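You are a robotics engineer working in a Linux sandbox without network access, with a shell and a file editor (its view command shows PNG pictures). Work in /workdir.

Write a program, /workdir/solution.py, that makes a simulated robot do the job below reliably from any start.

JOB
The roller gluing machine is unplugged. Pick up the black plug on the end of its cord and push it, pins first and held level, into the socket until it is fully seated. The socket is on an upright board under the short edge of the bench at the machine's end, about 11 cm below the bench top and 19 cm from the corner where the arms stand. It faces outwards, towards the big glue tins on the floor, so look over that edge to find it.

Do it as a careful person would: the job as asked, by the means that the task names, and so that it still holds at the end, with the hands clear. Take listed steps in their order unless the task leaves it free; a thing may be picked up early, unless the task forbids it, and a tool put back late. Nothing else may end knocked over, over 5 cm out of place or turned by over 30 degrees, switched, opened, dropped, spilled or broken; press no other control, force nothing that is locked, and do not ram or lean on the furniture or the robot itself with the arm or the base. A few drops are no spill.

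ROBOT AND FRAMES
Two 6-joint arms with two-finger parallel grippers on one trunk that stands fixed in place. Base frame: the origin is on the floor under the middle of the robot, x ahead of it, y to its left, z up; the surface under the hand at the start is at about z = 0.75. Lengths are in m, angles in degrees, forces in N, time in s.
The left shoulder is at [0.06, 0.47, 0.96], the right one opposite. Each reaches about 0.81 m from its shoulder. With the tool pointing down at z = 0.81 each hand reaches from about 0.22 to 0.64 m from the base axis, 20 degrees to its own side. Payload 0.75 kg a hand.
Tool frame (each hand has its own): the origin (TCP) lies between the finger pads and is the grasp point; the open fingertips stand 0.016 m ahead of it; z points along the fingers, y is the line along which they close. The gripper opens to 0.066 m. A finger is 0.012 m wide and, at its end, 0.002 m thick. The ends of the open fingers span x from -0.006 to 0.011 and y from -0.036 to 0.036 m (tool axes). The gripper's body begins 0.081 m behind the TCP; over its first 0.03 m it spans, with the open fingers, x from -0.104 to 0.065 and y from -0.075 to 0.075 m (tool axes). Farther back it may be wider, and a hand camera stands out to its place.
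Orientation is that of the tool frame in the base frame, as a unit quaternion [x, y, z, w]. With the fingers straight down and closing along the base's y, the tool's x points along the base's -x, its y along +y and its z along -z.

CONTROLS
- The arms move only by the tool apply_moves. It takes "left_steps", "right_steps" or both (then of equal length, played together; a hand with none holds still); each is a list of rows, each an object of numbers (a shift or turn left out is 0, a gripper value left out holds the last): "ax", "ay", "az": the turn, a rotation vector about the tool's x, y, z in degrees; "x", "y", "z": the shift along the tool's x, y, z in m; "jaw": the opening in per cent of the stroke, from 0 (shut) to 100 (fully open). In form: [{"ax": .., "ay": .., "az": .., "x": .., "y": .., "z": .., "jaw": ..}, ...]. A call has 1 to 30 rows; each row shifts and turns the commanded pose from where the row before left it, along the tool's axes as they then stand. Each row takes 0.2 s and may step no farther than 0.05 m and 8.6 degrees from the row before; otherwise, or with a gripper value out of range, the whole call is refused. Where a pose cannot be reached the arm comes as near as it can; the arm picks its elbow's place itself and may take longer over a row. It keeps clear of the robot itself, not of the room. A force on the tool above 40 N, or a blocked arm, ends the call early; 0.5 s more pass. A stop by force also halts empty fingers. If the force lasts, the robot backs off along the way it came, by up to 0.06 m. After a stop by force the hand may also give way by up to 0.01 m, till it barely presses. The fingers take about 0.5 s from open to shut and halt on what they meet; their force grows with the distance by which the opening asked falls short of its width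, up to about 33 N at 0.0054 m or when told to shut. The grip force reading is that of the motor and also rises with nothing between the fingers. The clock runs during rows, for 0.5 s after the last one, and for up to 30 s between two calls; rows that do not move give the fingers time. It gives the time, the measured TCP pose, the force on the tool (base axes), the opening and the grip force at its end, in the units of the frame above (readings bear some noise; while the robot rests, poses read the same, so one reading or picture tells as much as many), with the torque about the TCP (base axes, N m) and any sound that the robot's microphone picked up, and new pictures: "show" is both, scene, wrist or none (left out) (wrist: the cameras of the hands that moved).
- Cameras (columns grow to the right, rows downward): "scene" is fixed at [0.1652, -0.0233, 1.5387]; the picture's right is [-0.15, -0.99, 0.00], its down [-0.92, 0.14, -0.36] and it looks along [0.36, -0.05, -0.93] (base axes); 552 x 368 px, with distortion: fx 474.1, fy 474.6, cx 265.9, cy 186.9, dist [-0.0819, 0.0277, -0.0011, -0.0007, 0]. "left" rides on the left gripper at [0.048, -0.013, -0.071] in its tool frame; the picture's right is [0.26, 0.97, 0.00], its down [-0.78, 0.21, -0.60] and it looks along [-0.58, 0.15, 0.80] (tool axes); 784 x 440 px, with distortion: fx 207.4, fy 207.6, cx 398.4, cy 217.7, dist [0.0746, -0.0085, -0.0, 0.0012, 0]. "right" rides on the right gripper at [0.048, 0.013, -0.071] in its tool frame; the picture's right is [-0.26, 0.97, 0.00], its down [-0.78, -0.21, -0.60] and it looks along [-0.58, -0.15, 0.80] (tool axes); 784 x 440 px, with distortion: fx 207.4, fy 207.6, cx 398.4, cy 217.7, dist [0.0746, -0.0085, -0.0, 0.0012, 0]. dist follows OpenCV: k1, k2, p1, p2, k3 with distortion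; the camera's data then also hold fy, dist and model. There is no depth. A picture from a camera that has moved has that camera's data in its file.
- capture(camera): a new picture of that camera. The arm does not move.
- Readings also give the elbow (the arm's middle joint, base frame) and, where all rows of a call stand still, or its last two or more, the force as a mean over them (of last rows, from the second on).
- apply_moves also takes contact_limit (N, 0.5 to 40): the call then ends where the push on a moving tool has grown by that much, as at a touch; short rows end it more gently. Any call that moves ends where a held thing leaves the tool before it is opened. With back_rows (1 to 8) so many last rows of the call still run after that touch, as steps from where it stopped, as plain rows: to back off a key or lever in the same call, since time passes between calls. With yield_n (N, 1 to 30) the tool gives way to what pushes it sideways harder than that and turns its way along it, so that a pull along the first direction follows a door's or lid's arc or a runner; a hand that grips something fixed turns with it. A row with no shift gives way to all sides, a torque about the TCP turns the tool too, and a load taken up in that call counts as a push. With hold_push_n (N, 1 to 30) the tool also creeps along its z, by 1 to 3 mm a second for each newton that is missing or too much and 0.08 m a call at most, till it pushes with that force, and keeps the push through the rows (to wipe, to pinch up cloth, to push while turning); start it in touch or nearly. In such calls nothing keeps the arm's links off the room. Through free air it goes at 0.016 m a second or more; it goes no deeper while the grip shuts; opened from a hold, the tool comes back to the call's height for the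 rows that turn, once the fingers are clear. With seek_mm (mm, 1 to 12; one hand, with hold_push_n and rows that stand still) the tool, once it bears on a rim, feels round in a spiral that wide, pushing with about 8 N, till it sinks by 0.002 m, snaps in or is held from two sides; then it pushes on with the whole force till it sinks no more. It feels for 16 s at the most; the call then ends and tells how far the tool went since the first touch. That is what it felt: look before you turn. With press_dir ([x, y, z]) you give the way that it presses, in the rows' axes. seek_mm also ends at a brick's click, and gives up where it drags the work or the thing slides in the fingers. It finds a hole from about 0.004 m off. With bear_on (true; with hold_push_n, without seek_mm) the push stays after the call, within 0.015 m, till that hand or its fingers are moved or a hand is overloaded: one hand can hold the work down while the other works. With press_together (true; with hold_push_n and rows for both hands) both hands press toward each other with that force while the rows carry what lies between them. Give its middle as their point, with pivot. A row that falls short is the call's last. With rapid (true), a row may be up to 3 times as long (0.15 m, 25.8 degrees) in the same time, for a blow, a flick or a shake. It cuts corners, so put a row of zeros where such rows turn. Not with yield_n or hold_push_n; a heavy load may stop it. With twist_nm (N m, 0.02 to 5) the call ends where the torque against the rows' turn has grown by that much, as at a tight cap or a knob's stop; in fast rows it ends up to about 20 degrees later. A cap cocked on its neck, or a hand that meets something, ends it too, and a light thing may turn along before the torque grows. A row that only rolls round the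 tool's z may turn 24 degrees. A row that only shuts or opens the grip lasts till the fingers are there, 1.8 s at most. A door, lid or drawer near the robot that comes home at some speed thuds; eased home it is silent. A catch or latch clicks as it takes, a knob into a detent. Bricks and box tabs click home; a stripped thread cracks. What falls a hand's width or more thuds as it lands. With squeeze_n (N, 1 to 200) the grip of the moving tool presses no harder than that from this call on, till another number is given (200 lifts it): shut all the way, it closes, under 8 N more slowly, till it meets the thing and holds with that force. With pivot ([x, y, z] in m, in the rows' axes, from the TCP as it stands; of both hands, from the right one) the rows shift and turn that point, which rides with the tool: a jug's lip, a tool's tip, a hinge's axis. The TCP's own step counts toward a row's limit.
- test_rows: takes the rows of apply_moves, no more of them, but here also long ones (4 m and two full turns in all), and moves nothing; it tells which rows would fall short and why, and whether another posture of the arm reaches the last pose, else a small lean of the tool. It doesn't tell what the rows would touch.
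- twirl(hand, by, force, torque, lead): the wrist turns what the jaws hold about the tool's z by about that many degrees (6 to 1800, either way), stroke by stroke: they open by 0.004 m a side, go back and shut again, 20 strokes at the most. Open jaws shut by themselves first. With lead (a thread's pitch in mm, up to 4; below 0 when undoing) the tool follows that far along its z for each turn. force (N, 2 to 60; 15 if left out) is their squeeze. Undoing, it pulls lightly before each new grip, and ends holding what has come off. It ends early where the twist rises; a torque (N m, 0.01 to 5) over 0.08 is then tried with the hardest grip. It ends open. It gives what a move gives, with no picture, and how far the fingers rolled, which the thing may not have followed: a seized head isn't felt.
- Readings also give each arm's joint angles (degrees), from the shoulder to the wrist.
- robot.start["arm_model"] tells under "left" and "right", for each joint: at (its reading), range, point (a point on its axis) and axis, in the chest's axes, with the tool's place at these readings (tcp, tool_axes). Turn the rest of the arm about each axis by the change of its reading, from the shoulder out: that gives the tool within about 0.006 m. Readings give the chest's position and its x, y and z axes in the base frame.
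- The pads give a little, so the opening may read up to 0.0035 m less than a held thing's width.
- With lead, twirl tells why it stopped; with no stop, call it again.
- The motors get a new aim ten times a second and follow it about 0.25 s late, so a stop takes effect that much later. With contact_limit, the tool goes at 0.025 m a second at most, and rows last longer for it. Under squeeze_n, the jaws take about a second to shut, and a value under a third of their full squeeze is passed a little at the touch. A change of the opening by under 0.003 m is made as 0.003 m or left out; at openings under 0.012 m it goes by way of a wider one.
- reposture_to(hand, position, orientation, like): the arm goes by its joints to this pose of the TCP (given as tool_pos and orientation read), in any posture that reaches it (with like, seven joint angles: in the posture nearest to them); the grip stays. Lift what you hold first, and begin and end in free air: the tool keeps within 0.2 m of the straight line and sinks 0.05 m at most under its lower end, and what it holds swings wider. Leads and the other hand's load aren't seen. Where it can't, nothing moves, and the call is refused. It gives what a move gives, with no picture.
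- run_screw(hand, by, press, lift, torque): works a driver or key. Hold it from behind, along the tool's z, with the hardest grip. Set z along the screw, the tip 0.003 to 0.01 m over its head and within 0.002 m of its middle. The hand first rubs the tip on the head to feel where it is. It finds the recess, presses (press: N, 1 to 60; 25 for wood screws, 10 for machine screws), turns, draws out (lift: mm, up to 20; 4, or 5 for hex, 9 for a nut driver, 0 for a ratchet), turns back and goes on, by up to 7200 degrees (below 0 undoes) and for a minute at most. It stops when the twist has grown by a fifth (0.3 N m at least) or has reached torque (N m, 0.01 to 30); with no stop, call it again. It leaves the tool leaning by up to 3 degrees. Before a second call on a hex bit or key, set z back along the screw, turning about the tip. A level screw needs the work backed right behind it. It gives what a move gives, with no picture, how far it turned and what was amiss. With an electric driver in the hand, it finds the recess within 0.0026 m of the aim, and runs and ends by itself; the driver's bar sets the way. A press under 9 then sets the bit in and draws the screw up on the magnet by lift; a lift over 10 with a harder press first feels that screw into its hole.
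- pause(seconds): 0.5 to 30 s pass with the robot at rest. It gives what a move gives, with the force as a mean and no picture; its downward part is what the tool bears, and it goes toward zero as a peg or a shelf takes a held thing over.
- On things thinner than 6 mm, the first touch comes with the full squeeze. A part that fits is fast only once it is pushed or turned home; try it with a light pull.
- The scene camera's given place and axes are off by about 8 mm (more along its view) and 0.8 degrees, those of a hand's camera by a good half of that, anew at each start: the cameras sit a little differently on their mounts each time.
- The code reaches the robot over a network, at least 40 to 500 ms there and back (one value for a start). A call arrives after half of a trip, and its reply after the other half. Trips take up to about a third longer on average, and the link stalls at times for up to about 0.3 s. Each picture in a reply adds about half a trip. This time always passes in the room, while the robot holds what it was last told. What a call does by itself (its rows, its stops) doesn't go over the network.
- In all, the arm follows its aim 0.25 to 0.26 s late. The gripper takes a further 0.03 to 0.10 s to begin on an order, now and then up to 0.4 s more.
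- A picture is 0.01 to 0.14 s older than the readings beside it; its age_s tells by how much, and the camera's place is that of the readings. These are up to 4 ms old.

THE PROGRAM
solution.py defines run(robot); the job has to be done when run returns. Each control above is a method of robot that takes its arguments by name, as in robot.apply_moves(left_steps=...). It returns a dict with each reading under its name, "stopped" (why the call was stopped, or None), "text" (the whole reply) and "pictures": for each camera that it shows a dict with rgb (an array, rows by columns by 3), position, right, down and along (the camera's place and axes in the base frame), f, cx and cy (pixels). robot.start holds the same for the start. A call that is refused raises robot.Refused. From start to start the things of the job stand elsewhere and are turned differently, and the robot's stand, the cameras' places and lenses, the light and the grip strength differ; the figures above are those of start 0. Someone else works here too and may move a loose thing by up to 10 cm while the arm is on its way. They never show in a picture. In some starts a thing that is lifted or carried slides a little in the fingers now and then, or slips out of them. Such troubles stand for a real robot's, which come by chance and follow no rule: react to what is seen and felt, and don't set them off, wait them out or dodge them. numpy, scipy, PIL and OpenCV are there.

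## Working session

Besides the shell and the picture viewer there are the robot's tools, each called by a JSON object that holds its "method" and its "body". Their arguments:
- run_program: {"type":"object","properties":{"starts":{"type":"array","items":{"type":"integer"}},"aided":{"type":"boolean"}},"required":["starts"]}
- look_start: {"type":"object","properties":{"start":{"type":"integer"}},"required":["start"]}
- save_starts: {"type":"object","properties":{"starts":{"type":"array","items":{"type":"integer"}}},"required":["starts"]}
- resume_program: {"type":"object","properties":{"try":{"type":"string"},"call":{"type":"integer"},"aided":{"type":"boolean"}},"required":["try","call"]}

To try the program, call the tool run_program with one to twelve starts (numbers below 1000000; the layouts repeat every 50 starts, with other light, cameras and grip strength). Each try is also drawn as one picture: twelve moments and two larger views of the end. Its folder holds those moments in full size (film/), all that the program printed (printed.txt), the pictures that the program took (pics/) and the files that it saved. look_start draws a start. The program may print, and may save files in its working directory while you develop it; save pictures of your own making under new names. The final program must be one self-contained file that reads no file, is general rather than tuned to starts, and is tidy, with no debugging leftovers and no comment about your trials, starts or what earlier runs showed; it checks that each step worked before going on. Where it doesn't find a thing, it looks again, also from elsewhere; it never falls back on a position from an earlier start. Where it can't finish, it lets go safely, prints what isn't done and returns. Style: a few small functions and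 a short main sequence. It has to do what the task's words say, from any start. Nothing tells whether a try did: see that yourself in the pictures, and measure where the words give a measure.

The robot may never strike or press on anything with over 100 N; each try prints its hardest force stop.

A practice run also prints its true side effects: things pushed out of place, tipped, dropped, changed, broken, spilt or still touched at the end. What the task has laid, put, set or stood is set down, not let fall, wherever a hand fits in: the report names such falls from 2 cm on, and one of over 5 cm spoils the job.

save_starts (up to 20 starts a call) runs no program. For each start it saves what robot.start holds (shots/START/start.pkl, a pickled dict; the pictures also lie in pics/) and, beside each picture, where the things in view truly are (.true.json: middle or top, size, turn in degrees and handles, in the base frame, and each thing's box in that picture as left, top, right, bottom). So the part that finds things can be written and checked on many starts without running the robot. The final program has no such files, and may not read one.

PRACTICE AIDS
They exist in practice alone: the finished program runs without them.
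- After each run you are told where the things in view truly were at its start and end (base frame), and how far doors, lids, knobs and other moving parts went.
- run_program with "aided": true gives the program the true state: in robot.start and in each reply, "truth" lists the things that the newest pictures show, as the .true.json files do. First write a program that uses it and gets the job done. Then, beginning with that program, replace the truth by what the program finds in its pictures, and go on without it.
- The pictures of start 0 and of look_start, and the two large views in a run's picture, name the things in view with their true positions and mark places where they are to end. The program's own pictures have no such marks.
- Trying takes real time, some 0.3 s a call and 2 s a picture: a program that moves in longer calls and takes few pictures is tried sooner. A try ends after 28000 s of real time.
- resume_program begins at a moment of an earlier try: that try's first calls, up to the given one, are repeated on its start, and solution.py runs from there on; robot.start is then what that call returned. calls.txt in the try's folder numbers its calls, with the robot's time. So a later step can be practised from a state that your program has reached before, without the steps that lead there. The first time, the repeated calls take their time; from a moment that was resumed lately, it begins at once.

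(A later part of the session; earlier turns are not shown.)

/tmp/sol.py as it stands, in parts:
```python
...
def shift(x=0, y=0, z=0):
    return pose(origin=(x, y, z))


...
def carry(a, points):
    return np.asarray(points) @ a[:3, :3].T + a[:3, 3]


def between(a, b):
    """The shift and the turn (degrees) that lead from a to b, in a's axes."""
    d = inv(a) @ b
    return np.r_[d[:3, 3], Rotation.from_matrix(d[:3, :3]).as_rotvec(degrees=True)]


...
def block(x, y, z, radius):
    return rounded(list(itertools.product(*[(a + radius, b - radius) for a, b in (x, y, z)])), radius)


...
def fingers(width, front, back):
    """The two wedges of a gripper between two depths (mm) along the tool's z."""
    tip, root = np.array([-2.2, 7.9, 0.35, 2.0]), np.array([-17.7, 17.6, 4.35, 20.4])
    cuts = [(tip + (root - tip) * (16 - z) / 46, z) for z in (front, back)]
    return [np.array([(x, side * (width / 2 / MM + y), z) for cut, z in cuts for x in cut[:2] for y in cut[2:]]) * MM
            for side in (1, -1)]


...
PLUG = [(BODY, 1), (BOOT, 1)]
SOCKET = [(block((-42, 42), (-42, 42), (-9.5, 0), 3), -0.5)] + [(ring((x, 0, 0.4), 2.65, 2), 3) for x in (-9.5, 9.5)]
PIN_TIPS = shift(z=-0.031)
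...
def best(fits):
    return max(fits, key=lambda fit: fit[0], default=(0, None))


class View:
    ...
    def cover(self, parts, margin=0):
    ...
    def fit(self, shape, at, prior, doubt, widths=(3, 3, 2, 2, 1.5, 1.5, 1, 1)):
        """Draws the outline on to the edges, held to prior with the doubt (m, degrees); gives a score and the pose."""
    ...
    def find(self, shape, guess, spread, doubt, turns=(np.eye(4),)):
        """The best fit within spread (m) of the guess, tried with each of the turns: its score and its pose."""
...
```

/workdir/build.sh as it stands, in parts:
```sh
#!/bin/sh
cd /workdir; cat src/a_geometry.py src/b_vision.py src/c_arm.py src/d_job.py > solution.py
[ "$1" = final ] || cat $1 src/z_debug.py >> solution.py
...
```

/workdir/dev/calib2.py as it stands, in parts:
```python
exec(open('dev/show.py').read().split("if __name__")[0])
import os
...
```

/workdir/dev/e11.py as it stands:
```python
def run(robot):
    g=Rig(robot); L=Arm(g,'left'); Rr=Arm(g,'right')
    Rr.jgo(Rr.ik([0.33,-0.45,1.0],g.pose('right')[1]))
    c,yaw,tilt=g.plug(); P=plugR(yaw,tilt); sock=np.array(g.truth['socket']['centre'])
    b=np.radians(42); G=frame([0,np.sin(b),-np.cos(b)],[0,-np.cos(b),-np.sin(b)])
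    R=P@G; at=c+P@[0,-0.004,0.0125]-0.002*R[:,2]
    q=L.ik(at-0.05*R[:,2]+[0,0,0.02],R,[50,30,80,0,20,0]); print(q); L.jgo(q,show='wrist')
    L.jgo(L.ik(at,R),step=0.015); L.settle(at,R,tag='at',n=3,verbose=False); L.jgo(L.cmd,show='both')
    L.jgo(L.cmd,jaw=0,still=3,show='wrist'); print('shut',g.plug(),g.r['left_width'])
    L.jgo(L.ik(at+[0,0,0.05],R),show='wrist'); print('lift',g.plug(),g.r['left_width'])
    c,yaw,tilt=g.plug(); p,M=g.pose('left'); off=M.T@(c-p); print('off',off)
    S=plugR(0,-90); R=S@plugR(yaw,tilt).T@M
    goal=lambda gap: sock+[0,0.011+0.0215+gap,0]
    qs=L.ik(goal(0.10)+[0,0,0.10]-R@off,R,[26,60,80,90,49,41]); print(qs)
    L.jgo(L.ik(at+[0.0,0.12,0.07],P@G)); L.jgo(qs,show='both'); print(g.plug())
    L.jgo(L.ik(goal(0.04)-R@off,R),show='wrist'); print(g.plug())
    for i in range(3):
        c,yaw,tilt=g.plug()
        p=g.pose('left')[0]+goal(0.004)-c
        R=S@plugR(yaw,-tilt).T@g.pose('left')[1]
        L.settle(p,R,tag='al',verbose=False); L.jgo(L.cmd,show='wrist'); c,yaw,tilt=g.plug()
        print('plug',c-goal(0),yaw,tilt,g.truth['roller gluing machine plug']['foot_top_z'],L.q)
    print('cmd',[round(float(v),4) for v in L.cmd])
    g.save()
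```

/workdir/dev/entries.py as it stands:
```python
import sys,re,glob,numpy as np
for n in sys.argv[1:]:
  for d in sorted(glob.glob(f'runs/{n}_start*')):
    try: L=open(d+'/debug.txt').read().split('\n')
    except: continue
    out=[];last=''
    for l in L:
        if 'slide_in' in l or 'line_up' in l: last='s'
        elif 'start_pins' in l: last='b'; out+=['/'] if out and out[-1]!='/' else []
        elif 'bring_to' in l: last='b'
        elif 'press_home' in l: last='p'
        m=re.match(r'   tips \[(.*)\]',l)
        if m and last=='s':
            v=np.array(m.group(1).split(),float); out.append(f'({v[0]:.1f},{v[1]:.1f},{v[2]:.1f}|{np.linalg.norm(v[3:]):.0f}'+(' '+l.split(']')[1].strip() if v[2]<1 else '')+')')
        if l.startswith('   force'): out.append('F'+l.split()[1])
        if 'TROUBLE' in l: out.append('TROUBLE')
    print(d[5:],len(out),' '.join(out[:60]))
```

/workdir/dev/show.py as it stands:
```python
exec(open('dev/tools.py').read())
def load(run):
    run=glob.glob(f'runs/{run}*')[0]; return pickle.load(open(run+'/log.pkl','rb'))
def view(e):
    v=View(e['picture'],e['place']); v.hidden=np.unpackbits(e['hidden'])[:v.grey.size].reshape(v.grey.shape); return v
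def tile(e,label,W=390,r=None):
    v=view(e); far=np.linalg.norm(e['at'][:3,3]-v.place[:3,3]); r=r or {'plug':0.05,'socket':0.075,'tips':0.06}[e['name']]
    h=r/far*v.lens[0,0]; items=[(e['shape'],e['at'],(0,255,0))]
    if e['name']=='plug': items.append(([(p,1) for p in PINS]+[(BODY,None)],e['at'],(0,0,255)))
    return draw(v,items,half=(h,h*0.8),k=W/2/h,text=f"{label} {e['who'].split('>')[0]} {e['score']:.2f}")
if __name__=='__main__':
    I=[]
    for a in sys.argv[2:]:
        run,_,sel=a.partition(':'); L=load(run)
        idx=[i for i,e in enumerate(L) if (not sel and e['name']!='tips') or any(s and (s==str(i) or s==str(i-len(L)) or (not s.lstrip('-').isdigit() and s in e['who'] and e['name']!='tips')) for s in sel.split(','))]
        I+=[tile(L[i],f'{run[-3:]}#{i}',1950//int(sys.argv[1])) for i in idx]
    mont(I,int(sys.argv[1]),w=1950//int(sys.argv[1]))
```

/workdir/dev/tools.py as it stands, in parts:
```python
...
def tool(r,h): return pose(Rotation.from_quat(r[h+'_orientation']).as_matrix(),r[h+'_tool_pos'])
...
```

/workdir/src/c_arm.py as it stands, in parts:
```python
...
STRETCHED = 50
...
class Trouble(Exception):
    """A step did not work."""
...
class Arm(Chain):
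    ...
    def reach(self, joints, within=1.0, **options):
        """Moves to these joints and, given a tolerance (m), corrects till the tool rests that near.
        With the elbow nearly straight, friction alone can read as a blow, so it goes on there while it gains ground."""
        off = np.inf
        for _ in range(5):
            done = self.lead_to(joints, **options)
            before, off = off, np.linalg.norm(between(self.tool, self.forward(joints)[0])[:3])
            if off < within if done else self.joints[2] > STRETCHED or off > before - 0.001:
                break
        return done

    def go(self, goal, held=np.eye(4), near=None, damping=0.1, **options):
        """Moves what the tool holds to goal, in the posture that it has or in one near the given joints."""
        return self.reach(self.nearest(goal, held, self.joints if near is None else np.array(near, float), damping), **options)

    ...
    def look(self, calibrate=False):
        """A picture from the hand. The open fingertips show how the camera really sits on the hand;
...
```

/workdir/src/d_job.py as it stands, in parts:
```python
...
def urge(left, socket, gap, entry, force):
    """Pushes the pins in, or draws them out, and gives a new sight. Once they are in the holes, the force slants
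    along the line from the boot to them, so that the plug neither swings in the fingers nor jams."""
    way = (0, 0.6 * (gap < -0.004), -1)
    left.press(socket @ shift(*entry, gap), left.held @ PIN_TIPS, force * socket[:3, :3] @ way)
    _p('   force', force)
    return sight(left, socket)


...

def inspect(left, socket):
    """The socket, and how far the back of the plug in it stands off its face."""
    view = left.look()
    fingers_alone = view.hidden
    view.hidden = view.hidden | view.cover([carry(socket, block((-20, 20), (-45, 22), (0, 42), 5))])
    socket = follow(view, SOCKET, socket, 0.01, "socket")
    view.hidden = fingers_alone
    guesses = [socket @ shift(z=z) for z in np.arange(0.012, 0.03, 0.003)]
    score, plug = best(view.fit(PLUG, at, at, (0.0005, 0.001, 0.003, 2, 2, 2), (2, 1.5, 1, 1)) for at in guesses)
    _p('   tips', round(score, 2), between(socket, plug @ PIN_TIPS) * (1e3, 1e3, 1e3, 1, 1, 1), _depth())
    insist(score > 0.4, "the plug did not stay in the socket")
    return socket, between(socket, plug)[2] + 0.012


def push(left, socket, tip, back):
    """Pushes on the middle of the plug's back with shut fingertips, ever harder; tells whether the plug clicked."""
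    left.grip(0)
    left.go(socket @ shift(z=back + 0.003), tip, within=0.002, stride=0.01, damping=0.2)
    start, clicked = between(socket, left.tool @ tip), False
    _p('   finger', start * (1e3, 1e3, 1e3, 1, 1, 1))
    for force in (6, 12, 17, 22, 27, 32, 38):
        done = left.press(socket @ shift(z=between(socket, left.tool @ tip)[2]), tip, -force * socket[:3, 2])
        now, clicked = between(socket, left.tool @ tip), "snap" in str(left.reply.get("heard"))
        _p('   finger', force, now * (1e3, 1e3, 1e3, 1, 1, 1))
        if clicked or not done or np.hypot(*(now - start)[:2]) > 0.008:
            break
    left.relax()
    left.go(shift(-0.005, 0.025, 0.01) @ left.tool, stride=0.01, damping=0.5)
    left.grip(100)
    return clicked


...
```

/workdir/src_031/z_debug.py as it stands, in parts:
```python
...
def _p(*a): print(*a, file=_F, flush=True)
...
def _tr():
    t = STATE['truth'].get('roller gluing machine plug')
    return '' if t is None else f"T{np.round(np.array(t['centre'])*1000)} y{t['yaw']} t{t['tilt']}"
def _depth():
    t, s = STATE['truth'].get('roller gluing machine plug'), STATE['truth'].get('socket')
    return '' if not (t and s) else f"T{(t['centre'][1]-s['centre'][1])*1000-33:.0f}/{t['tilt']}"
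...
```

```bash
cd /workdir && cat > dev/insp2.py <<'EOF'
exec(open('dev/show.py').read().split("if __name__")[0])
import os,time
np.set_printoptions(precision=1)
def plugfit(v,socket):
    guesses = [socket @ shift(z=z) for z in np.arange(0.012, 0.03, 0.003)]
    return best(v.fit(PLUG, at, at, (0.0005, 0.001, 0.003, 2, 2, 2), (2, 1.5, 1, 1)) for at in guesses)
def A(v,fing,socket,doubt):
    v.hidden=fing|v.cover([carry(socket, block((-20, 20), (-45, 22), (0, 42), 5))])
    s,so=v.find(SOCKET,socket,0.01,(doubt,)*3); v.hidden=fing
    p,pl=plugfit(v,so); return s,so,p,pl
def B(v,fing,socket,doubt):
    v.hidden=fing; fits=[]
    for z in np.arange(0.012,0.031,0.003):
        shape=[SOCKET[0]]+[(part+(0,0,z),w) for part,w in PLUG]
        fits.append(v.find(shape,socket,0.008,(doubt,)*3))
    s,so=best(fits); p,pl=plugfit(v,so); return s,so,p,pl
R={}
for d in sorted(glob.glob('runs/03[0-3]_start*')):
    L=pickle.load(open(d+'/log.pkl','rb')); calls=set()
    for i,e in enumerate(L):
        if 'inspect' not in e['who'] or e['call'] in calls or len(calls)>=3: continue
        calls.add(e['call']); t,so=e['truth'].get('roller gluing machine plug'),e['truth'].get('socket')
        T=(t['centre'][1]-so['centre'][1])*1000-33
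        if T>0: continue
        v=view(e); r=e['reply']; fing=v.cover([carry(tool(r,'left'),p) for p in fingers(r['left_width'],16,-60)],3)
        out=[]
        for name,f,db in (('A5',A,5),('A1',A,1),('A.4',A,.4),('B1',B,1)):
            s,sk,p,pl=f(v,fing,e['guess'],db); m=between(sk,pl@PIN_TIPS); dd=between(e['guess'],sk)
            R.setdefault(name,[]).append((s,p,m[2]*1000-T,np.linalg.norm(dd[3:])))
            out.append(f"{name} {s:.2f} {p:.2f} e{m[2]*1000-T:+.1f} r{np.linalg.norm(dd[3:]):.1f} {dd[:2]*1000}")
        print(d[5:],i,f'T{T:.0f}',' | '.join(out),flush=True)
for k,a in R.items():
    a=np.array(a); print(k,'min',a.min(0).round(2).tolist(),'max',a.max(0).round(2).tolist(),'mean',a.mean(0).round(2).tolist(),'sd',a.std(0).round(2).tolist())
EOF
python dev/insp2.py > /tmp/insp2.txt; tail -4 /tmp/insp2.txt; grep 033_ /tmp/insp2.txt
```

```text
A5 min [0.57, 0.62, -5.58, 0.13] max [0.84, 0.8, 2.47, 6.45] mean [0.74, 0.72, -0.36, 0.82] sd [0.06, 0.04, 1.39, 0.8]
A1 min [0.58, 0.3, -5.94, 0.01] max [0.84, 0.8, 2.21, 0.43] mean [0.73, 0.72, -0.33, 0.13] sd [0.06, 0.06, 1.41, 0.09]
A.4 min [0.57, 0.3, -5.96, 0.0] max [0.84, 0.8, 2.54, 0.17] mean [0.73, 0.72, -0.35, 0.04] sd [0.06, 0.07, 1.4, 0.03]
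B1 min [0.54, 0.63, -8.48, 0.45] max [0.84, 0.8, 3.29, 5.05] mean [0.75, 0.74, -0.78, 1.73] sd [0.05, 0.04, 1.45, 0.9]
033_start1 33 T-10 A5 0.60 0.73 e-0.6 r0.7 [-0.1 -0.7] | A1 0.60 0.73 e-0.4 r0.1 [-0.1 -0.6] | A.4 0.60 0.73 e-0.7 r0.0 [-0.1 -0.6] | B1 0.79 0.76 e-0.5 r1.5 [-0.9 -0.3]
033_start1 35 T-10 A5 0.73 0.75 e+1.1 r1.2 [ 0.8 -0.4] | A1 0.73 0.76 e+0.6 r0.1 [ 0.7 -0.4] | A.4 0.73 0.76 e+0.6 r0.0 [ 0.7 -0.4] | B1 0.77 0.77 e+0.3 r1.3 [-0.1 -0.1]
033_start1 36 T-19 A5 0.71 0.80 e-0.3 r1.6 [-0.4  0.8] | A1 0.71 0.80 e+1.1 r0.1 [-0.3  0.9] | A.4 0.71 0.80 e+1.1 r0.0 [-0.4  0.8] | B1 0.84 0.80 e+0.0 r1.0 [-0.1  1. ]
033_start10 36 T-9 A5 0.82 0.74 e-2.0 r0.3 [2.4 0.6] | A1 0.81 0.74 e-2.1 r0.2 [2.3 0.6] | A.4 0.81 0.74 e-1.8 r0.1 [2.4 0.6] | B1 0.77 0.76 e-1.1 r1.6 [2.1 1.1]
033_start10 37 T-9 A5 0.76 0.67 e-1.8 r0.5 [-0.8  0.3] | A1 0.76 0.67 e-2.0 r0.0 [-0.7  0.3] | A.4 0.76 0.67 e-1.9 r0.0 [-0.7  0.3] | B1 0.70 0.68 e-2.0 r1.6 [-1.   0.8]
033_start10 38 T-18 A5 0.76 0.65 e+0.5 r0.1 [-0.3  0.2] | A1 0.76 0.65 e+0.7 r0.1 [-0.3  0.3] | A.4 0.76 0.65 e+0.4 r0.0 [-0.3  0.2] | B1 0.73 0.66 e-0.8 r2.1 [0.2 0.3]
033_start13 33 T-11 A5 0.57 0.69 e-2.0 r0.4 [-1.   0.1] | A1 0.58 0.68 e-1.2 r0.1 [-0.8  0.1] | A.4 0.57 0.68 e-1.0 r0.0 [-0.7  0. ] | B1 0.73 0.70 e-0.7 r1.2 [-0.8  0.6]
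033_start28 37 T-9 A5 0.72 0.74 e-1.4 r0.4 [-2.6 -0. ] | A1 0.72 0.74 e-1.5 r0.2 [-2.6 -0. ] | A.4 0.72 0.74 e-1.9 r0.0 [-2.5 -0.2] | B1 0.77 0.75 e-1.5 r1.3 [-3.1  0.6]
033_start28 38 T-9 A5 0.77 0.62 e-2.5 r0.6 [-0.4 -0.3] | A1 0.76 0.61 e-2.1 r0.1 [-0.5 -0.3] | A.4 0.76 0.61 e-1.8 r0.0 [-0.4 -0.3] | B1 0.69 0.63 e+1.2 r1.7 [-0.9 -0.1]
033_start28 39 T-19 A5 0.75 0.65 e-0.6 r0.2 [0.2 0.5] | A1 0.75 0.65 e-0.6 r0.1 [0.2 0.5] | A.4 0.75 0.65 e-0.6 r0.0 [0.3 0.4] | B1 0.75 0.67 e-0.2 r1.2 [0.6 0.5]
033_start29 144 T-9 A5 0.71 0.75 e-0.9 r0.9 [1.7 0.1] | A1 0.71 0.74 e-0.8 r0.1 [1.8 0.1] | A.4 0.71 0.74 e-1.1 r0.0 [1.8 0.2] | B1 0.78 0.78 e-1.1 r1.9 [0.9 0.5]
033_start29 145 T-9 A5 0.76 0.73 e-1.3 r0.6 [-0.7  0.5] | A1 0.75 0.73 e-1.1 r0.1 [-0.6  0.4] | A.4 0.75 0.73 e-1.2 r0.0 [-0.6  0.5] | B1 0.74 0.74 e-0.9 r1.3 [-1.2  0.9]
033_start29 146 T-19 A5 0.75 0.78 e+0.3 r1.1 [-0.2  0.9] | A1 0.74 0.76 e+0.0 r0.0 [-0.6  0.5] | A.4 0.74 0.76 e-0.1 r0.0 [-0.6  0.6] | B1 0.82 0.78 e-0.1 r1.2 [0.1 0.8]
033_start4 46 T-10 A5 0.68 0.72 e-0.7 r0.5 [-1.1  0.6] | A1 0.68 0.71 e-0.6 r0.1 [-1.1  0.6] | A.4 0.68 0.72 e-0.5 r0.0 [-1.   0.5] | B1 0.76 0.73 e-0.4 r1.4 [-1.3  0.9]
033_start4 47 T-10 A5 0.73 0.70 e+1.9 r1.6 [ 0.  -1.1] | A1 0.73 0.72 e+0.8 r0.0 [-0.1 -1. ] | A.4 0.73 0.72 e+1.1 r0.0 [-0.1 -0.9] | B1 0.74 0.74 e+0.5 r1.3 [-0.7 -0.8]
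033_start4 48 T-19 A5 0.75 0.77 e+0.8 r0.9 [0.1 0.3] | A1 0.75 0.77 e+1.6 r0.1 [0.2 0.3] | A.4 0.75 0.77 e+1.6 r0.0 [0.2 0.3] | B1 0.82 0.77 e+0.1 r1.2 [0.1 0.3]
033_start5 35 T-10 A5 0.79 0.66 e-1.5 r0.8 [ 2.8 -1.1] | A1 0.79 0.65 e-1.7 r0.3 [ 2.8 -1.1] | A.4 0.79 0.65 e-2.0 r0.1 [ 2.8 -1.1] | B1 0.72 0.66 e-1.6 r1.6 [ 2.5 -0.6]
033_start5 36 T-10 A5 0.76 0.75 e-1.9 r1.5 [-0.3  1.9] | A1 0.76 0.75 e-0.4 r0.1 [-0.2  1.8] | A.4 0.76 0.75 e-0.3 r0.0 [-0.2  1.8] | B1 0.77 0.76 e-0.7 r1.3 [-0.6  2.1]
033_start5 37 T-18 A5 0.75 0.74 e+0.5 r1.9 [-0.8 -0.6] | A1 0.72 0.74 e-0.2 r0.4 [-1.2 -0.8] | A.4 0.70 0.73 e+0.0 r0.1 [-1.4 -0.8] | B1 0.79 0.75 e-0.7 r2.2 [-0.5 -0.7]
033_start9 37 T-8 A5 0.74 0.73 e-0.8 r1.1 [-5.5  2.5] | A1 0.72 0.73 e-0.3 r0.3 [-5.6  2.3] | A.4 0.71 0.72 e-0.2 r0.1 [-5.7  2.3] | B1 0.74 0.75 e-1.3 r2.4 [-6.  3.]
033_start9 38 T-8 A5 0.78 0.73 e-1.2 r0.3 [ 2.3 -1.4] | A1 0.78 0.73 e-1.0 r0.1 [ 2.3 -1.4] | A.4 0.78 0.73 e-1.0 r0.1 [ 2.3 -1.4] | B1 0.67 0.74 e-2.0 r2.1 [ 1.3 -0.9]
033_start9 39 T-19 A5 0.76 0.76 e-0.2 r0.7 [-1.8  4.4] | A1 0.76 0.75 e+0.0 r0.3 [-2.   4.2] | A.4 0.76 0.75 e+0.1 r0.1 [-2.1  4.1] | B1 0.80 0.75 e+0.3 r1.1 [-1.6  4.5]
```

```bash
cd /workdir && grep -E "A5 [0-9.]+ [0-9.]+ e-[3-9]|A1 [0-9.]+ 0\.[0-5]" /tmp/insp2.txt; python - <<'EOF'
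p='src/d_job.py'; s=open(p).read()
a=s.index('def inspect('); b=s.index('def push(')
s=s[:a]+'''def inspect(left, socket):
    """The socket, and how far the back of the plug in it stands off its face. Looks from farther back if need be."""
    for _ in range(3):
        view = left.look()
        fingers_alone = view.hidden
        view.hidden = view.hidden | view.cover([carry(socket, block((-20, 20), (-45, 22), (0, 42), 5))])
        seen = view.find(SOCKET, socket, 0.01, (3, 3, 3))[1]
        view.hidden = fingers_alone
        guesses = [seen @ shift(z=z) for z in np.arange(0.012, 0.03, 0.003)]
        score, plug = best(view.fit(PLUG, at, at, (0.0005, 0.001, 0.003, 2, 2, 2), (2, 1.5, 1, 1)) for at in guesses)
        _p('   tips', round(score, 2), between(seen, plug @ PIN_TIPS) * (1e3, 1e3, 1e3, 1, 1, 1), _depth())
        if score > 0.45:
            return seen, between(seen, plug)[2] + 0.012
        left.go(shift(0, 0.012, 0.005) @ left.tool, damping=0.5)
    raise Trouble("the plug did not stay in the socket")


'''+s[b:]
s=s.replace("way = (0, 0.6 * (gap < -0.004), -1)","way = (0, 0.7 * (gap < -0.0012), -1)")
open(p,'w').write(s)
p='src/c_arm.py'; s=open(p).read()
s=s.replace('''            if off < within if done else self.joints[2] > STRETCHED or off > before - 0.001:
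                break
        return done
''','''            if off < within if done else self.joints[2] > STRETCHED or off > before - 0.001:
                break
        return done or off < 0.004
''')
open(p,'w').write(s)
EOF
./build.sh; grep -n "force\|tips" runs/033_start29/debug.txt | sed -n '/force 7/,$p' | head -5; grep "line_up" runs/033_start29/debug.txt | grep "left p" | sed -n 1,14p | cut -c1-220
```

```text
031_start9 187 T-7 A5 0.72 0.66 e-5.2 r6.4 [-1.1  0.8] | A1 0.65 0.30 e-5.2 r0.1 [-4.2  1.5] | A.4 0.65 0.30 e-5.2 r0.0 [-4.2  1.6] | B1 0.54 0.72 e-8.5 r5.0 [ 2.4 -0. ]
031_start9 188 T-17 A5 0.72 0.68 e-5.6 r0.7 [-0.4  0.2] | A1 0.68 0.68 e-5.9 r0.1 [-0.3  0.2] | A.4 0.68 0.68 e-6.0 r0.0 [-0.3  0.1] | B1 0.69 0.77 e-2.1 r4.3 [1.  1.6]
032_start26 34 T-9 A5 0.82 0.70 e-3.0 r1.1 [ 4.7 -2. ] | A1 0.81 0.69 e-3.6 r0.4 [ 4.7 -2. ] | A.4 0.81 0.70 e-3.7 r0.2 [ 4.6 -2. ] | B1 0.75 0.71 e-1.8 r1.6 [ 4.5 -1.6]
92:   force 7
96:   tips [ 0.1  0.1 -2.5  5.  -6.3  2.1] T-3/84
102:   tips [ -3.5 -38.5  60.4   1.   -3.1   1.2] T59/88
107:   tips [ -3.  -16.4  28.    1.3  -1.3   1.1] T28/88
112:   tips [-0.4 -6.9 14.   1.7 -2.  -0.1] T14/87
  c39 fetch_and_start>start_pins>line_up>go>reach>lead_to left p[533.8  13.7 680.8] q[  39.3   67.6   69.7  121.    17.8 -130.6] lag[ 0.1  0.3 -0.2  0.8 -0.5 -1.1] w9.7 F[-8.5 10.5 10.6] {'stride': 0.01}
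  c41 fetch_and_start>start_pins>line_up>go>reach>lead_to left p[534.5   9.6 681.2] q[  39.7   67.9   68.7  120.1   17.  -129.2] lag[-0.1  0.3  0.   1.2  0.  -1.8] w9.7 F[-10.3  11.7  10.2] {'stride': 0.01}
  c43 fetch_and_start>start_pins>line_up>go>reach>lead_to left p[533.5   7.2 680.3] q[  40.    68.2   68.2  120.2   17.  -129.5] lag[-0.1  0.2 -0.1 -0.   0.3 -0.2] w9.7 F[-9.5 10.  10.6] {'stride': 0.01}
  c45 fetch_and_start>start_pins>line_up>go>reach>lead_to left p[535.3   6.5 682.2] q[  39.9   68.3   67.9  119.5   17.1 -128.6] lag[-0.3 -2.3  0.3  0.4  0.5 -1.1] w9.7 F[  4.4  -6.1 -11.9] {'stride': 0.01}
  c60 fetch_and_start>start_pins>line_up>go>reach>lead_to left p[533.3  12.5 687.5] q[  36.8   69.2   69.2  120.2   28.8 -138.3] lag[-0.2  0.7 -1.  -0.6 -0.5  0.2] w9.5 F[-10.9   9.7  10. ] {'stride': 0.01}
  c62 fetch_and_start>start_pins>line_up>go>reach>lead_to left p[533.3   8.1 687.7] q[  37.6   69.2   68.8  121.3   27.  -138.4] lag[-0.2  0.7 -0.9 -0.5 -0.2 -0.1] w9.5 F[-10.9  10.2   9.4] {'stride': 0.01}
  c64 fetch_and_start>start_pins>line_up>go>reach>lead_to left p[533.9   5.8 688.3] q[  37.9   69.3   68.4  122.3   26.3 -139. ] lag[-0.2  0.7 -0.8 -0.4 -0.1 -0.1] w9.5 F[-10.6  10.4  11.1] {'stride': 0.01}
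  c66 fetch_and_start>start_pins>line_up>go>reach>lead_to left p[534.    5.  689.2] q[  37.9   69.3   68.3  122.2   26.5 -138.9] lag[-0.2  0.7 -0.5  0.2  0.6 -0.8] w9.5 F[-12.1  10.1  11.1] {'stride': 0.01}
  c68 fetch_and_start>start_pins>line_up>go>reach>lead_to left p[534.    4.8 688.1] q[  37.9   69.5   68.1  122.3   26.5 -138.9] lag[-0.2  0.5 -0.3 -0.2  0.6 -0.4] w9.5 F[-12.1  10.   11.1] {'stride': 0.01}
  c70 fetch_and_start>start_pins>line_up>go>reach>lead_to left p[531.8   6.9 685. ] q[  37.9   69.5   68.8  123.1   26.7 -140. ] lag[-0.2  0.5 -0.2 -1.  -0.5  0.7] w9.5 F[ 3.1 -3.7  0.4] {'stride': 0.01}
  c72 fetch_and_start>start_pins>line_up>go>reach>lead_to left p[532.7   7.5 684.5] q[  37.9   69.5   68.8  123.7   26.5 -140.3] lag[-0.2  0.4 -0.9 -0.9 -0.5  0.3] w9.5 F[-10.6  10.3  10.1] {'stride': 0.01}
  c74 fetch_and_start>start_pins>line_up>go>reach>lead_to left p[534.2   6.9 686.2] q[  37.9   69.5   68.6  123.8   26.4 -140.3] lag[-0.   0.5 -0.6 -0.3 -0.4 -0.3] w9.5 F[-12.6  11.    9.4] {'stride': 0.01}
  c76 fetch_and_start>start_pins>line_up>go>reach>lead_to left p[534.4   5.6 687.4] q[  37.9   69.5   68.3  123.1   26.5 -139.6] lag[ 0.1  0.4 -0.3  0.3  0.6 -0.9] w9.5 F[-11.4   9.5  10.6] {'stride': 0.01}
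  c78 fetch_and_start>start_pins>line_up>go>reach>lead_to left p[533.6   5.3 686.8] q[  37.9   69.6   68.2  122.8   26.6 -139.4] lag[ 0.1  0.3  0.3  0.2 -0.5 -0.9] w9.5 F[ 2.2 -0.5  2.5] {'stride': 0.01}
```

{"method": "run_program", "body": {"starts": [29,79,109,63,54,60,78,3], "aided": true}}

```text
start 29: the program ran to its end; ended at 637 s after 376 calls; force stops 2, the hardest at 50 N; side effects: gluer plug on the floor; picture: runs/034_start29/film.png
truly, at the start (base frame, m): roller gluing machine plug middle [0.557, -0.243, 0.771], turned 115.0 degrees; socket middle [0.53, -0.052, 0.64], turned -180.0 degrees; wooden mallet middle [0.794, -0.366, 0.804], turned 151.0 degrees; white work tray middle [0.665, -0.435, 0.765], turned 90.0 degrees; tangle of rubber bands middle [0.759, -0.335, 0.769], turned 105.0 degrees; tangle of rubber bands middle [0.737, -0.254, 0.769], turned 105.0 degrees; batch card middle [0.652, -0.62, 0.759], turned 99.0 degrees; glued block of batch cards middle [0.648, -0.625, 0.755], turned 92.0 degrees; tangle of rubber bands middle [0.715, -0.17, 0.769], turned 105.0 degrees
truly, at the end (base frame, m): socket middle [0.53, -0.052, 0.64], turned -180.0 degrees; white work tray middle [0.665, -0.435, 0.765], turned 90.0 degrees; wooden mallet middle [0.794, -0.366, 0.804], turned 151.0 degrees; batch card middle [0.652, -0.62, 0.759], turned 99.0 degrees; glued block of batch cards middle [0.648, -0.625, 0.755], turned 92.0 degrees
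Once more: the plug left the right hand.
Once more: the pins did not go into the holes.
Once more: the plug was not gripped.
Once more: the plug was not gripped.
The plug is not seated: the plug did not stay in the socket.

start 79: the program ran to its end; ended at 150 s after 93 calls; force stops 0; side effects: none; picture: runs/034_start79/film.png
truly, at the start (base frame, m): roller gluing machine plug middle [0.557, -0.243, 0.771], turned 115.0 degrees; socket middle [0.53, -0.052, 0.64], turned -180.0 degrees; wooden mallet middle [0.795, -0.366, 0.804], turned 151.0 degrees
truly, at the end (base frame, m): roller gluing machine plug middle [0.53, -0.037, 0.64], turned 1.0 degrees; socket middle [0.53, -0.052, 0.64], turned -180.0 degrees; roller gluing machine cord middle [0.752, -0.036, 0.579]; tangle of rubber bands middle [0.715, -0.17, 0.769], turned 105.0 degrees; tangle of rubber bands middle [0.773, -0.155, 0.769], turned 105.0 degrees; white work tray middle [0.665, -0.435, 0.765], turned 90.0 degrees; tangle of rubber bands middle [0.738, -0.253, 0.769], turned 105.0 degrees; rubber band tin middle [0.766, -0.244, 0.769], turned 105.0 degrees; wooden mallet middle [0.795, -0.366, 0.804], turned 151.0 degrees; tangle of rubber bands middle [0.795, -0.237, 0.769], turned 105.0 degrees; batch card middle [0.652, -0.62, 0.759], turned 99.0 degrees; glued block of batch cards middle [0.648, -0.625, 0.755], turned 92.0 degrees
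The plug is seated in the socket.

start 109: the program ran to its end; ended at 372 s after 238 calls; force stops 0; side effects: none; picture: runs/034_start109/film.png
truly, at the start (base frame, m): roller gluing machine plug middle [0.523, -0.136, 0.771], turned -85.0 degrees; socket middle [0.53, -0.052, 0.64], turned -180.0 degrees; wooden mallet middle [0.794, -0.366, 0.804], turned 151.0 degrees; white work tray middle [0.665, -0.435, 0.765], turned 90.0 degrees
truly, at the end (base frame, m): roller gluing machine plug middle [0.53, -0.038, 0.64], turned 1.0 degrees; socket middle [0.53, -0.052, 0.64], turned -180.0 degrees; roller gluing machine cord middle [0.657, -0.025, 0.664]; tangle of rubber bands middle [0.715, -0.17, 0.769], turned 105.0 degrees; tangle of rubber bands middle [0.773, -0.155, 0.769], turned 105.0 degrees; white work tray middle [0.665, -0.435, 0.765], turned 90.0 degrees; tangle of rubber bands middle [0.737, -0.254, 0.769], turned 105.0 degrees; rubber band tin middle [0.766, -0.245, 0.769], turned 105.0 degrees; wooden mallet middle [0.794, -0.366, 0.804], turned 151.0 degrees; batch card middle [0.652, -0.62, 0.759], turned 99.0 degrees; glued block of batch cards middle [0.648, -0.625, 0.755], turned 92.0 degrees; tangle of rubber bands middle [0.795, -0.237, 0.769], turned 105.0 degrees
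Once more: the pins did not go into the holes.
The plug is seated in the socket.

start 63: the program ran to its end; ended at 102 s after 71 calls; force stops 0; side effects: none; picture: runs/034_start63/film.png
truly, at the start (base frame, m): roller gluing machine plug middle [0.396, -0.082, 0.771], turned -163.0 degrees; socket middle [0.48, 0.048, 0.64], turned -180.0 degrees; wooden mallet middle [0.744, -0.266, 0.804], turned 151.0 degrees; tangle of rubber bands middle [0.665, -0.07, 0.769], turned 105.0 degrees; tangle of rubber bands middle [0.687, -0.154, 0.769], turned 105.0 degrees; white work tray middle [0.615, -0.335, 0.765], turned 90.0 degrees; rubber band tin middle [0.716, -0.145, 0.769], turned 105.0 degrees; tangle of rubber bands middle [0.709, -0.235, 0.769], turned 105.0 degrees; tangle of rubber bands middle [0.723, -0.055, 0.769], turned 105.0 degrees; tangle of rubber bands middle [0.745, -0.137, 0.769], turned 105.0 degrees; roller gluing machine cord middle [0.586, 0.053, 0.65]; tangle of rubber bands middle [0.767, -0.219, 0.769], turned 105.0 degrees
truly, at the end (base frame, m): roller gluing machine plug middle [0.48, 0.062, 0.64], turned 0.0 degrees; socket middle [0.48, 0.048, 0.64], turned -180.0 degrees; roller gluing machine cord middle [0.666, 0.046, 0.608]; tangle of rubber bands middle [0.665, -0.07, 0.769], turned 105.0 degrees; tangle of rubber bands middle [0.723, -0.055, 0.769], turned 105.0 degrees; batch card middle [0.602, -0.52, 0.759], turned 99.0 degrees; glued block of batch cards middle [0.598, -0.525, 0.755], turned 92.0 degrees; white work tray middle [0.615, -0.335, 0.765], turned 90.0 degrees; rubber stamp middle [0.595, -0.65, 0.79], turned 90.0 degrees; tangle of rubber bands middle [0.687, -0.154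, 0.769], turned 105.0 degrees; rubber band tin middle [0.716, -0.145, 0.769], turned 105.0 degrees; tangle of rubber bands middle [0.745, -0.137, 0.769], turned 105.0 degrees; wooden mallet middle [0.744, -0.266, 0.804], turned 151.0 degrees
The plug is seated in the socket.

start 54: the program ran to its end; ended at 124 s after 89 calls; force stops 4, the hardest at 40 N; side effects: none; picture: runs/034_start54/film.png
truly, at the start (base frame, m): roller gluing machine plug middle [0.511, -0.056, 0.771], turned -125.0 degrees; socket middle [0.48, 0.048, 0.64], turned -180.0 degrees; wooden mallet middle [0.744, -0.266, 0.804], turned 151.0 degrees; white work tray middle [0.615, -0.335, 0.765], turned 90.0 degrees; tangle of rubber bands middle [0.665, -0.07, 0.769], turned 105.0 degrees; roller gluing machine cord middle [0.613, 0.056, 0.641]; tangle of rubber bands middle [0.687, -0.154, 0.769], turned 105.0 degrees
truly, at the end (base frame, m): roller gluing machine plug middle [0.48, 0.062, 0.64], turned -1.0 degrees; socket middle [0.48, 0.048, 0.64], turned -180.0 degrees; roller gluing machine cord middle [0.653, 0.069, 0.644]; tangle of rubber bands middle [0.665, -0.07, 0.769], turned 105.0 degrees; tangle of rubber bands middle [0.723, -0.055, 0.769], turned 105.0 degrees; batch card middle [0.602, -0.52, 0.759], turned 99.0 degrees; glued block of batch cards middle [0.598, -0.525, 0.755], turned 92.0 degrees; white work tray middle [0.615, -0.335, 0.765], turned 90.0 degrees; rubber stamp middle [0.595, -0.65, 0.79], turned 90.0 degrees; tangle of rubber bands middle [0.687, -0.154, 0.769], turned 105.0 degrees; rubber band tin middle [0.716, -0.145, 0.769], turned 105.0 degrees; tangle of rubber bands middle [0.745, -0.137, 0.769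], turned 105.0 degrees; wooden mallet middle [0.744, -0.266, 0.804], turned 151.0 degrees
The plug is seated in the socket.

start 60: the program ran to its end; ended at 115 s after 73 calls; force stops 0; side effects: none; picture: runs/034_start60/film.png
truly, at the start (base frame, m): roller gluing machine plug middle [0.326, -0.178, 0.769], turned 14.0 degrees; socket middle [0.43, -0.052, 0.64], turned -180.0 degrees; wooden mallet middle [0.694, -0.366, 0.804], turned 151.0 degrees; white work tray middle [0.565, -0.435, 0.765], turned 90.0 degrees; tangle of rubber bands middle [0.659, -0.335, 0.769], turned 105.0 degrees; tangle of rubber bands middle [0.637, -0.254, 0.769], turned 105.0 degrees; tangle of rubber bands middle [0.615, -0.17, 0.769], turned 105.0 degrees; glue pot lid middle [0.72, -0.459, 0.834], turned 90.0 degrees; rubber band tin middle [0.666, -0.245, 0.769], turned 105.0 degrees; tangle of rubber bands middle [0.695, -0.237, 0.769], turned 105.0 degrees; tangle of rubber bands middle [0.717, -0.319, 0.769], turned 105.0 degrees; yellow glue pot middle [0.72, -0.459, 0.793], turned 90.0 degrees; tangle of rubber bands middle [0.673, -0.155, 0.769], turned 105.0 degrees; yellow pull ring middle [0.671, -0.509, 0.752], turned 98.0 degrees; batch card middle [0.552, -0.62, 0.759], turned 99.0 degrees; glued block of batch cards middle [0.548, -0.625, 0.755], turned 92.0 degrees
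truly, at the end (base frame, m): roller gluing machine plug middle [0.43, -0.038, 0.64], turned -1.0 degrees; socket middle [0.43, -0.052, 0.64], turned -180.0 degrees; tangle of rubber bands middle [0.615, -0.17, 0.769], turned 105.0 degrees; roller gluing machine cord middle [0.645, -0.047, 0.57]; white work tray middle [0.565, -0.435, 0.765], turned 90.0 degrees; wooden mallet middle [0.694, -0.366, 0.804], turned 151.0 degrees; tangle of rubber bands middle [0.673, -0.155, 0.769], turned 105.0 degrees; batch card middle [0.552, -0.62, 0.759], turned 99.0 degrees; glued block of batch cards middle [0.548, -0.625, 0.755], turned 92.0 degrees; tangle of rubber bands middle [0.637, -0.254, 0.769], turned 105.0 degrees; tangle of rubber bands middle [0.659, -0.335, 0.769], turned 105.0 degrees; rubber band tin middle [0.666, -0.245, 0.769], turned 105.0 degrees; glue pot lid middle [0.72, -0.459, 0.834], turned 90.0 degrees; yellow pull ring middle [0.671, -0.509, 0.752], turned 98.0 degrees; rubber stamp middle [0.545, -0.75, 0.79], turned 90.0 degrees; tangle of rubber bands middle [0.695, -0.237, 0.769], turned 105.0 degrees
The plug is seated in the socket.

start 78: the program ran to its end; ended at 116 s after 77 calls; force stops 0; side effects: none; picture: runs/034_start78/film.png
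truly, at the start (base frame, m): roller gluing machine plug middle [0.326, -0.056, 0.769], turned 26.0 degrees; socket middle [0.43, 0.048, 0.64], turned -180.0 degrees; wooden mallet middle [0.695, -0.266, 0.804], turned 151.0 degrees; tangle of rubber bands middle [0.615, -0.07, 0.769], turned 105.0 degrees; tangle of rubber bands middle [0.637, -0.153, 0.769], turned 105.0 degrees; white work tray middle [0.565, -0.335, 0.765], turned 90.0 degrees; roller gluing machine cord middle [0.567, 0.039, 0.678]; tangle of rubber bands middle [0.659, -0.234, 0.769], turned 105.0 degrees; rubber band tin middle [0.666, -0.144, 0.769], turned 105.0 degrees
truly, at the end (base frame, m): roller gluing machine plug middle [0.43, 0.062, 0.64], turned 0.0 degrees; socket middle [0.43, 0.048, 0.64], turned -180.0 degrees; tangle of rubber bands middle [0.615, -0.07, 0.769], turned 105.0 degrees; batch card middle [0.552, -0.52, 0.759], turned 99.0 degrees; roller gluing machine cord middle [0.648, 0.04, 0.563]; glued block of batch cards middle [0.548, -0.525, 0.755], turned 92.0 degrees; tangle of rubber bands middle [0.673, -0.055, 0.769], turned 105.0 degrees; white work tray middle [0.565, -0.335, 0.765], turned 90.0 degrees; rubber stamp middle [0.545, -0.65, 0.79], turned 90.0 degrees; wooden mallet middle [0.695, -0.266, 0.804], turned 151.0 degrees; tangle of rubber bands middle [0.637, -0.153, 0.769], turned 105.0 degrees; rubber band tin middle [0.666, -0.144, 0.769], turned 105.0 degrees; yellow pull ring middle [0.672, -0.409, 0.752], turned 98.0 degrees; tangle of rubber bands middle [0.695, -0.137, 0.769], turned 105.0 degrees; glue pot lid middle [0.72, -0.358, 0.834], turned 90.0 degrees; tally sheet middle [0.687, -0.507, 0.764], its own corners [[0.773, -0.577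, 0.763], [0.782, -0.449, 0.764], [0.602, -0.437, 0.764], [0.593, -0.565, 0.763]], 100% lying open
The plug is seated in the socket.

start 3: the program ran to its end; ended at 936 s after 613 calls; force stops 0; side effects: none; picture: runs/034_start3/film.png
truly, at the start (base frame, m): roller gluing machine plug middle [0.443, -0.06, 0.766], turned -55.0 degrees; socket middle [0.48, -0.002, 0.64], turned -180.0 degrees; wooden mallet middle [0.744, -0.316, 0.804], turned 151.0 degrees; roller gluing machine cord middle [0.576, 0.002, 0.661]; tangle of rubber bands middle [0.665, -0.12, 0.769], turned 105.0 degrees
truly, at the end (base frame, m): roller gluing machine plug middle [0.48, 0.012, 0.64], turned 0.0 degrees; socket middle [0.48, -0.002, 0.64], turned -180.0 degrees; roller gluing machine cord middle [0.609, 0.012, 0.707]; tangle of rubber bands middle [0.665, -0.12, 0.769], turned 105.0 degrees; tangle of rubber bands middle [0.723, -0.105, 0.769], turned 105.0 degrees; white work tray middle [0.615, -0.385, 0.765], turned 90.0 degrees; batch card middle [0.602, -0.57, 0.759], turned 99.0 degrees; glued block of batch cards middle [0.598, -0.575, 0.755], turned 92.0 degrees; wooden mallet middle [0.744, -0.316, 0.804], turned 151.0 degrees; tangle of rubber bands middle [0.687, -0.204, 0.769], turned 105.0 degrees; rubber band tin middle [0.716, -0.195, 0.769], turned 105.0 degrees; rubber stamp middle [0.595, -0.7, 0.79], turned 90.0 degrees
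Once more: the plug had to be stood up first.
Once more: the plug was not lifted.
Once more: the plug had to be stood up first.
Once more: the pins did not go into the holes.
Once more: the pins did not go into the holes.
The plug is seated in the socket.
```

```bash
cd /workdir && sed -i 's/out\[:60\]/out[:int(__import__("os").environ.get("N",36))]/' dev/entries.py; python dev/entries.py 034 | cut -c1-1100
```

```text
034_start109 88 (-1.6,2.5,6.5|1) (-1.8,2.7,3.1|0) (0.1,-0.3,0.3|0 T0/91) F3 (-1.1,0.2,-1.3|0 T-2/90) F5 (-0.3,1.1,-2.1|1 T-2/90) F7 (-0.1,1.0,-2.6|1 T-3/90) / (-2.1,0.8,6.7|0) (-1.6,1.8,2.5|1) (-0.5,0.4,-1.6|2 T-2/92) F3 (-0.6,0.8,-1.3|1 T-2/92) F5 (-0.6,0.9,-1.1|1 T-1/92) F7 (0.0,0.5,-4.8|7 T-5/91) F9 (0.4,0.5,-4.6|8 T-5/90) F11 (0.5,0.5,-4.7|8 T-5/89) F13 (0.7,0.6,-4.8|9 T-5/89) F15 (0.9,0.5,-4.7|9 T-5/89) F18 (1.0,0.5,-4.7|10 T-5/89) F-3 (0.9,0.0,-4.6|10 T-5/89) F-6 (8.0,0.9,4.6|7) / (-0.3,0.2,7.4|3) (2.1,-0.7,4.0|5)
034_start29 106 TROUBLE / (-0.7,0.7,8.0|0) (-1.0,1.6,4.5|1) (-1.5,2.3,3.0|0) (-1.5,3.5,3.8|1) (-1.1,3.8,3.2|1) (-1.5,3.8,2.5|1) (-2.1,3.8,2.2|0) (-1.3,1.4,1.2|1) (-0.7,1.7,-1.0|1 T-1/91) F3 (-0.5,1.4,-1.3|1 T-2/91) F5 (-0.4,1.5,-1.2|1 T-2/91) F7 (-0.4,1.5,-1.1|1 T-2/90) / (-1.5,3.4,10.0|1) (-0.9,3.0,6.5|1) (-0.3,1.5,4.4|1) (-0.4,1.0,3.0|1) (-0.8,0.5,1.6|1) (-1.0,1.7,0.2|1 T0/90) F3 (-2.6,2.8,0.0|1 T0/90) F5 (-2.8,2.8,-0.0|1 T0/90) F7 (-5.8,5.7,0.2|6 T0/84) / (3.8,-12.3,2.1|2) (2.6,-9.7,-0.0|3 T0/87) (2.9,-9.4,-0.1|3 T0/87) (3.1,-9.3,0.0|3 T0/87) (3.2,-9.2,0.2|5 T0/85)
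034_start3 204 TROUBLE TROUBLE TROUBLE / (-3.6,3.3,11.7|0) (-3.0,4.3,8.6|0) (-3.3,2.6,5.7|0) (-3.9,3.2,4.7|1) (-3.4,3.6,4.6|1) (-2.8,3.0,4.2|1) (-2.9,3.0,4.3|1) (-2.8,2.9,4.3|1) (-2.9,2.8,4.3|1) (-2.8,2.8,4.3|1) F3 (-4.4,2.0,0.7|2 T0/91) F5 (-4.7,2.4,0.6|1 T0/90) F7 (-4.8,2.5,0.6|3 T0/87) / (-3.7,2.8,9.6|1) (-3.7,3.2,6.6|0) (-2.9,2.1,5.1|1) (-3.9,2.6,3.9|1) (-4.2,2.5,2.6|1) (-3.4,3.0,3.1|1) (-2.6,1.9,2.6|0) (-2.6,1.9,2.6|0) (-2.6,1.9,2.5|0) (-2.2,1.5,2.2|0) F3 (-4.1,2.2,0.6|0 T0/90) F5 (-4.0,2.1,0.6|1 T0/90) F7
034_start54 17 (0.2,1.4,10.7|1) (-0.3,1.8,7.2|1) (1.5,-0.1,4.5|1) (0.8,1.3,3.3|1) (2.2,0.1,2.1|2) (1.3,-1.1,-0.5|2 T-1/91) (1.2,-0.2,0.5|2 T0/91) F3 (-0.2,0.4,-3.1|4 T-3/90) F5 (-0.0,0.8,-5.6|4 T-6/89) F7 (0.2,0.9,-7.2|4 T-7/89) F9 (0.2,1.0,-8.0|4 T-8/89) F11 (0.2,1.0,-9.6|3 T-9/89)
034_start60 15 (0.2,0.6,8.1|1) (-0.2,0.3,2.9|1) (-0.4,0.6,-1.4|1 T-1/91) F3 (-0.7,1.4,-2.0|1 T-2/91) F5 (0.5,1.3,-3.4|4 T-3/91) F7 (-0.1,1.0,-5.8|3 T-5/91) F9 (0.2,1.1,-7.2|3 T-6/91) F11 (0.2,1.2,-8.3|2 T-8/91) F13 (0.2,1.2,-9.9|2 T-9/91)
034_start63 12 (-0.9,1.1,8.6|0) (0.2,0.9,4.3|0) (0.3,0.4,1.3|0) (0.2,1.0,-0.3|0 T-2/90) F3 (0.1,1.1,-0.5|1 T-2/90) F5 (-0.2,0.4,-4.0|2 T-5/90) F7 (0.0,0.6,-7.0|2 T-8/90) F9 (0.1,0.9,-9.1|1 T-10/90)
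034_start78 19 (-1.4,2.0,7.7|1) (-1.1,0.4,3.8|0) (-0.9,0.5,0.3|0 T0/91) F3 (-0.5,0.3,-1.6|0 T-2/91) F5 (-0.7,0.8,-4.4|3 T-4/91) F7 (-0.1,1.0,-5.9|3 T-6/91) F9 (0.0,1.0,-6.9|3 T-7/90) F11 (0.2,1.1,-7.8|4 T-8/90) F13 (0.2,1.1,-8.1|3 T-8/90) F15 (0.1,1.2,-8.5|3 T-8/90) F18 (0.0,1.3,-10.3|2 T-10/90)
034_start79 14 (-1.4,0.2,6.5|2) (0.2,0.8,3.7|1) (-0.9,0.6,1.9|1) (0.2,0.1,-1.3|1 T-2/89) F3 (0.3,0.2,-1.6|2 T-2/89) F5 (-0.4,0.1,-4.9|1 T-5/89) F7 (-0.3,0.3,-6.5|1 T-7/89) F9 (-0.4,0.2,-7.9|1 T-8/89) F11 (-0.5,0.3,-10.3|1 T-11/90)
```

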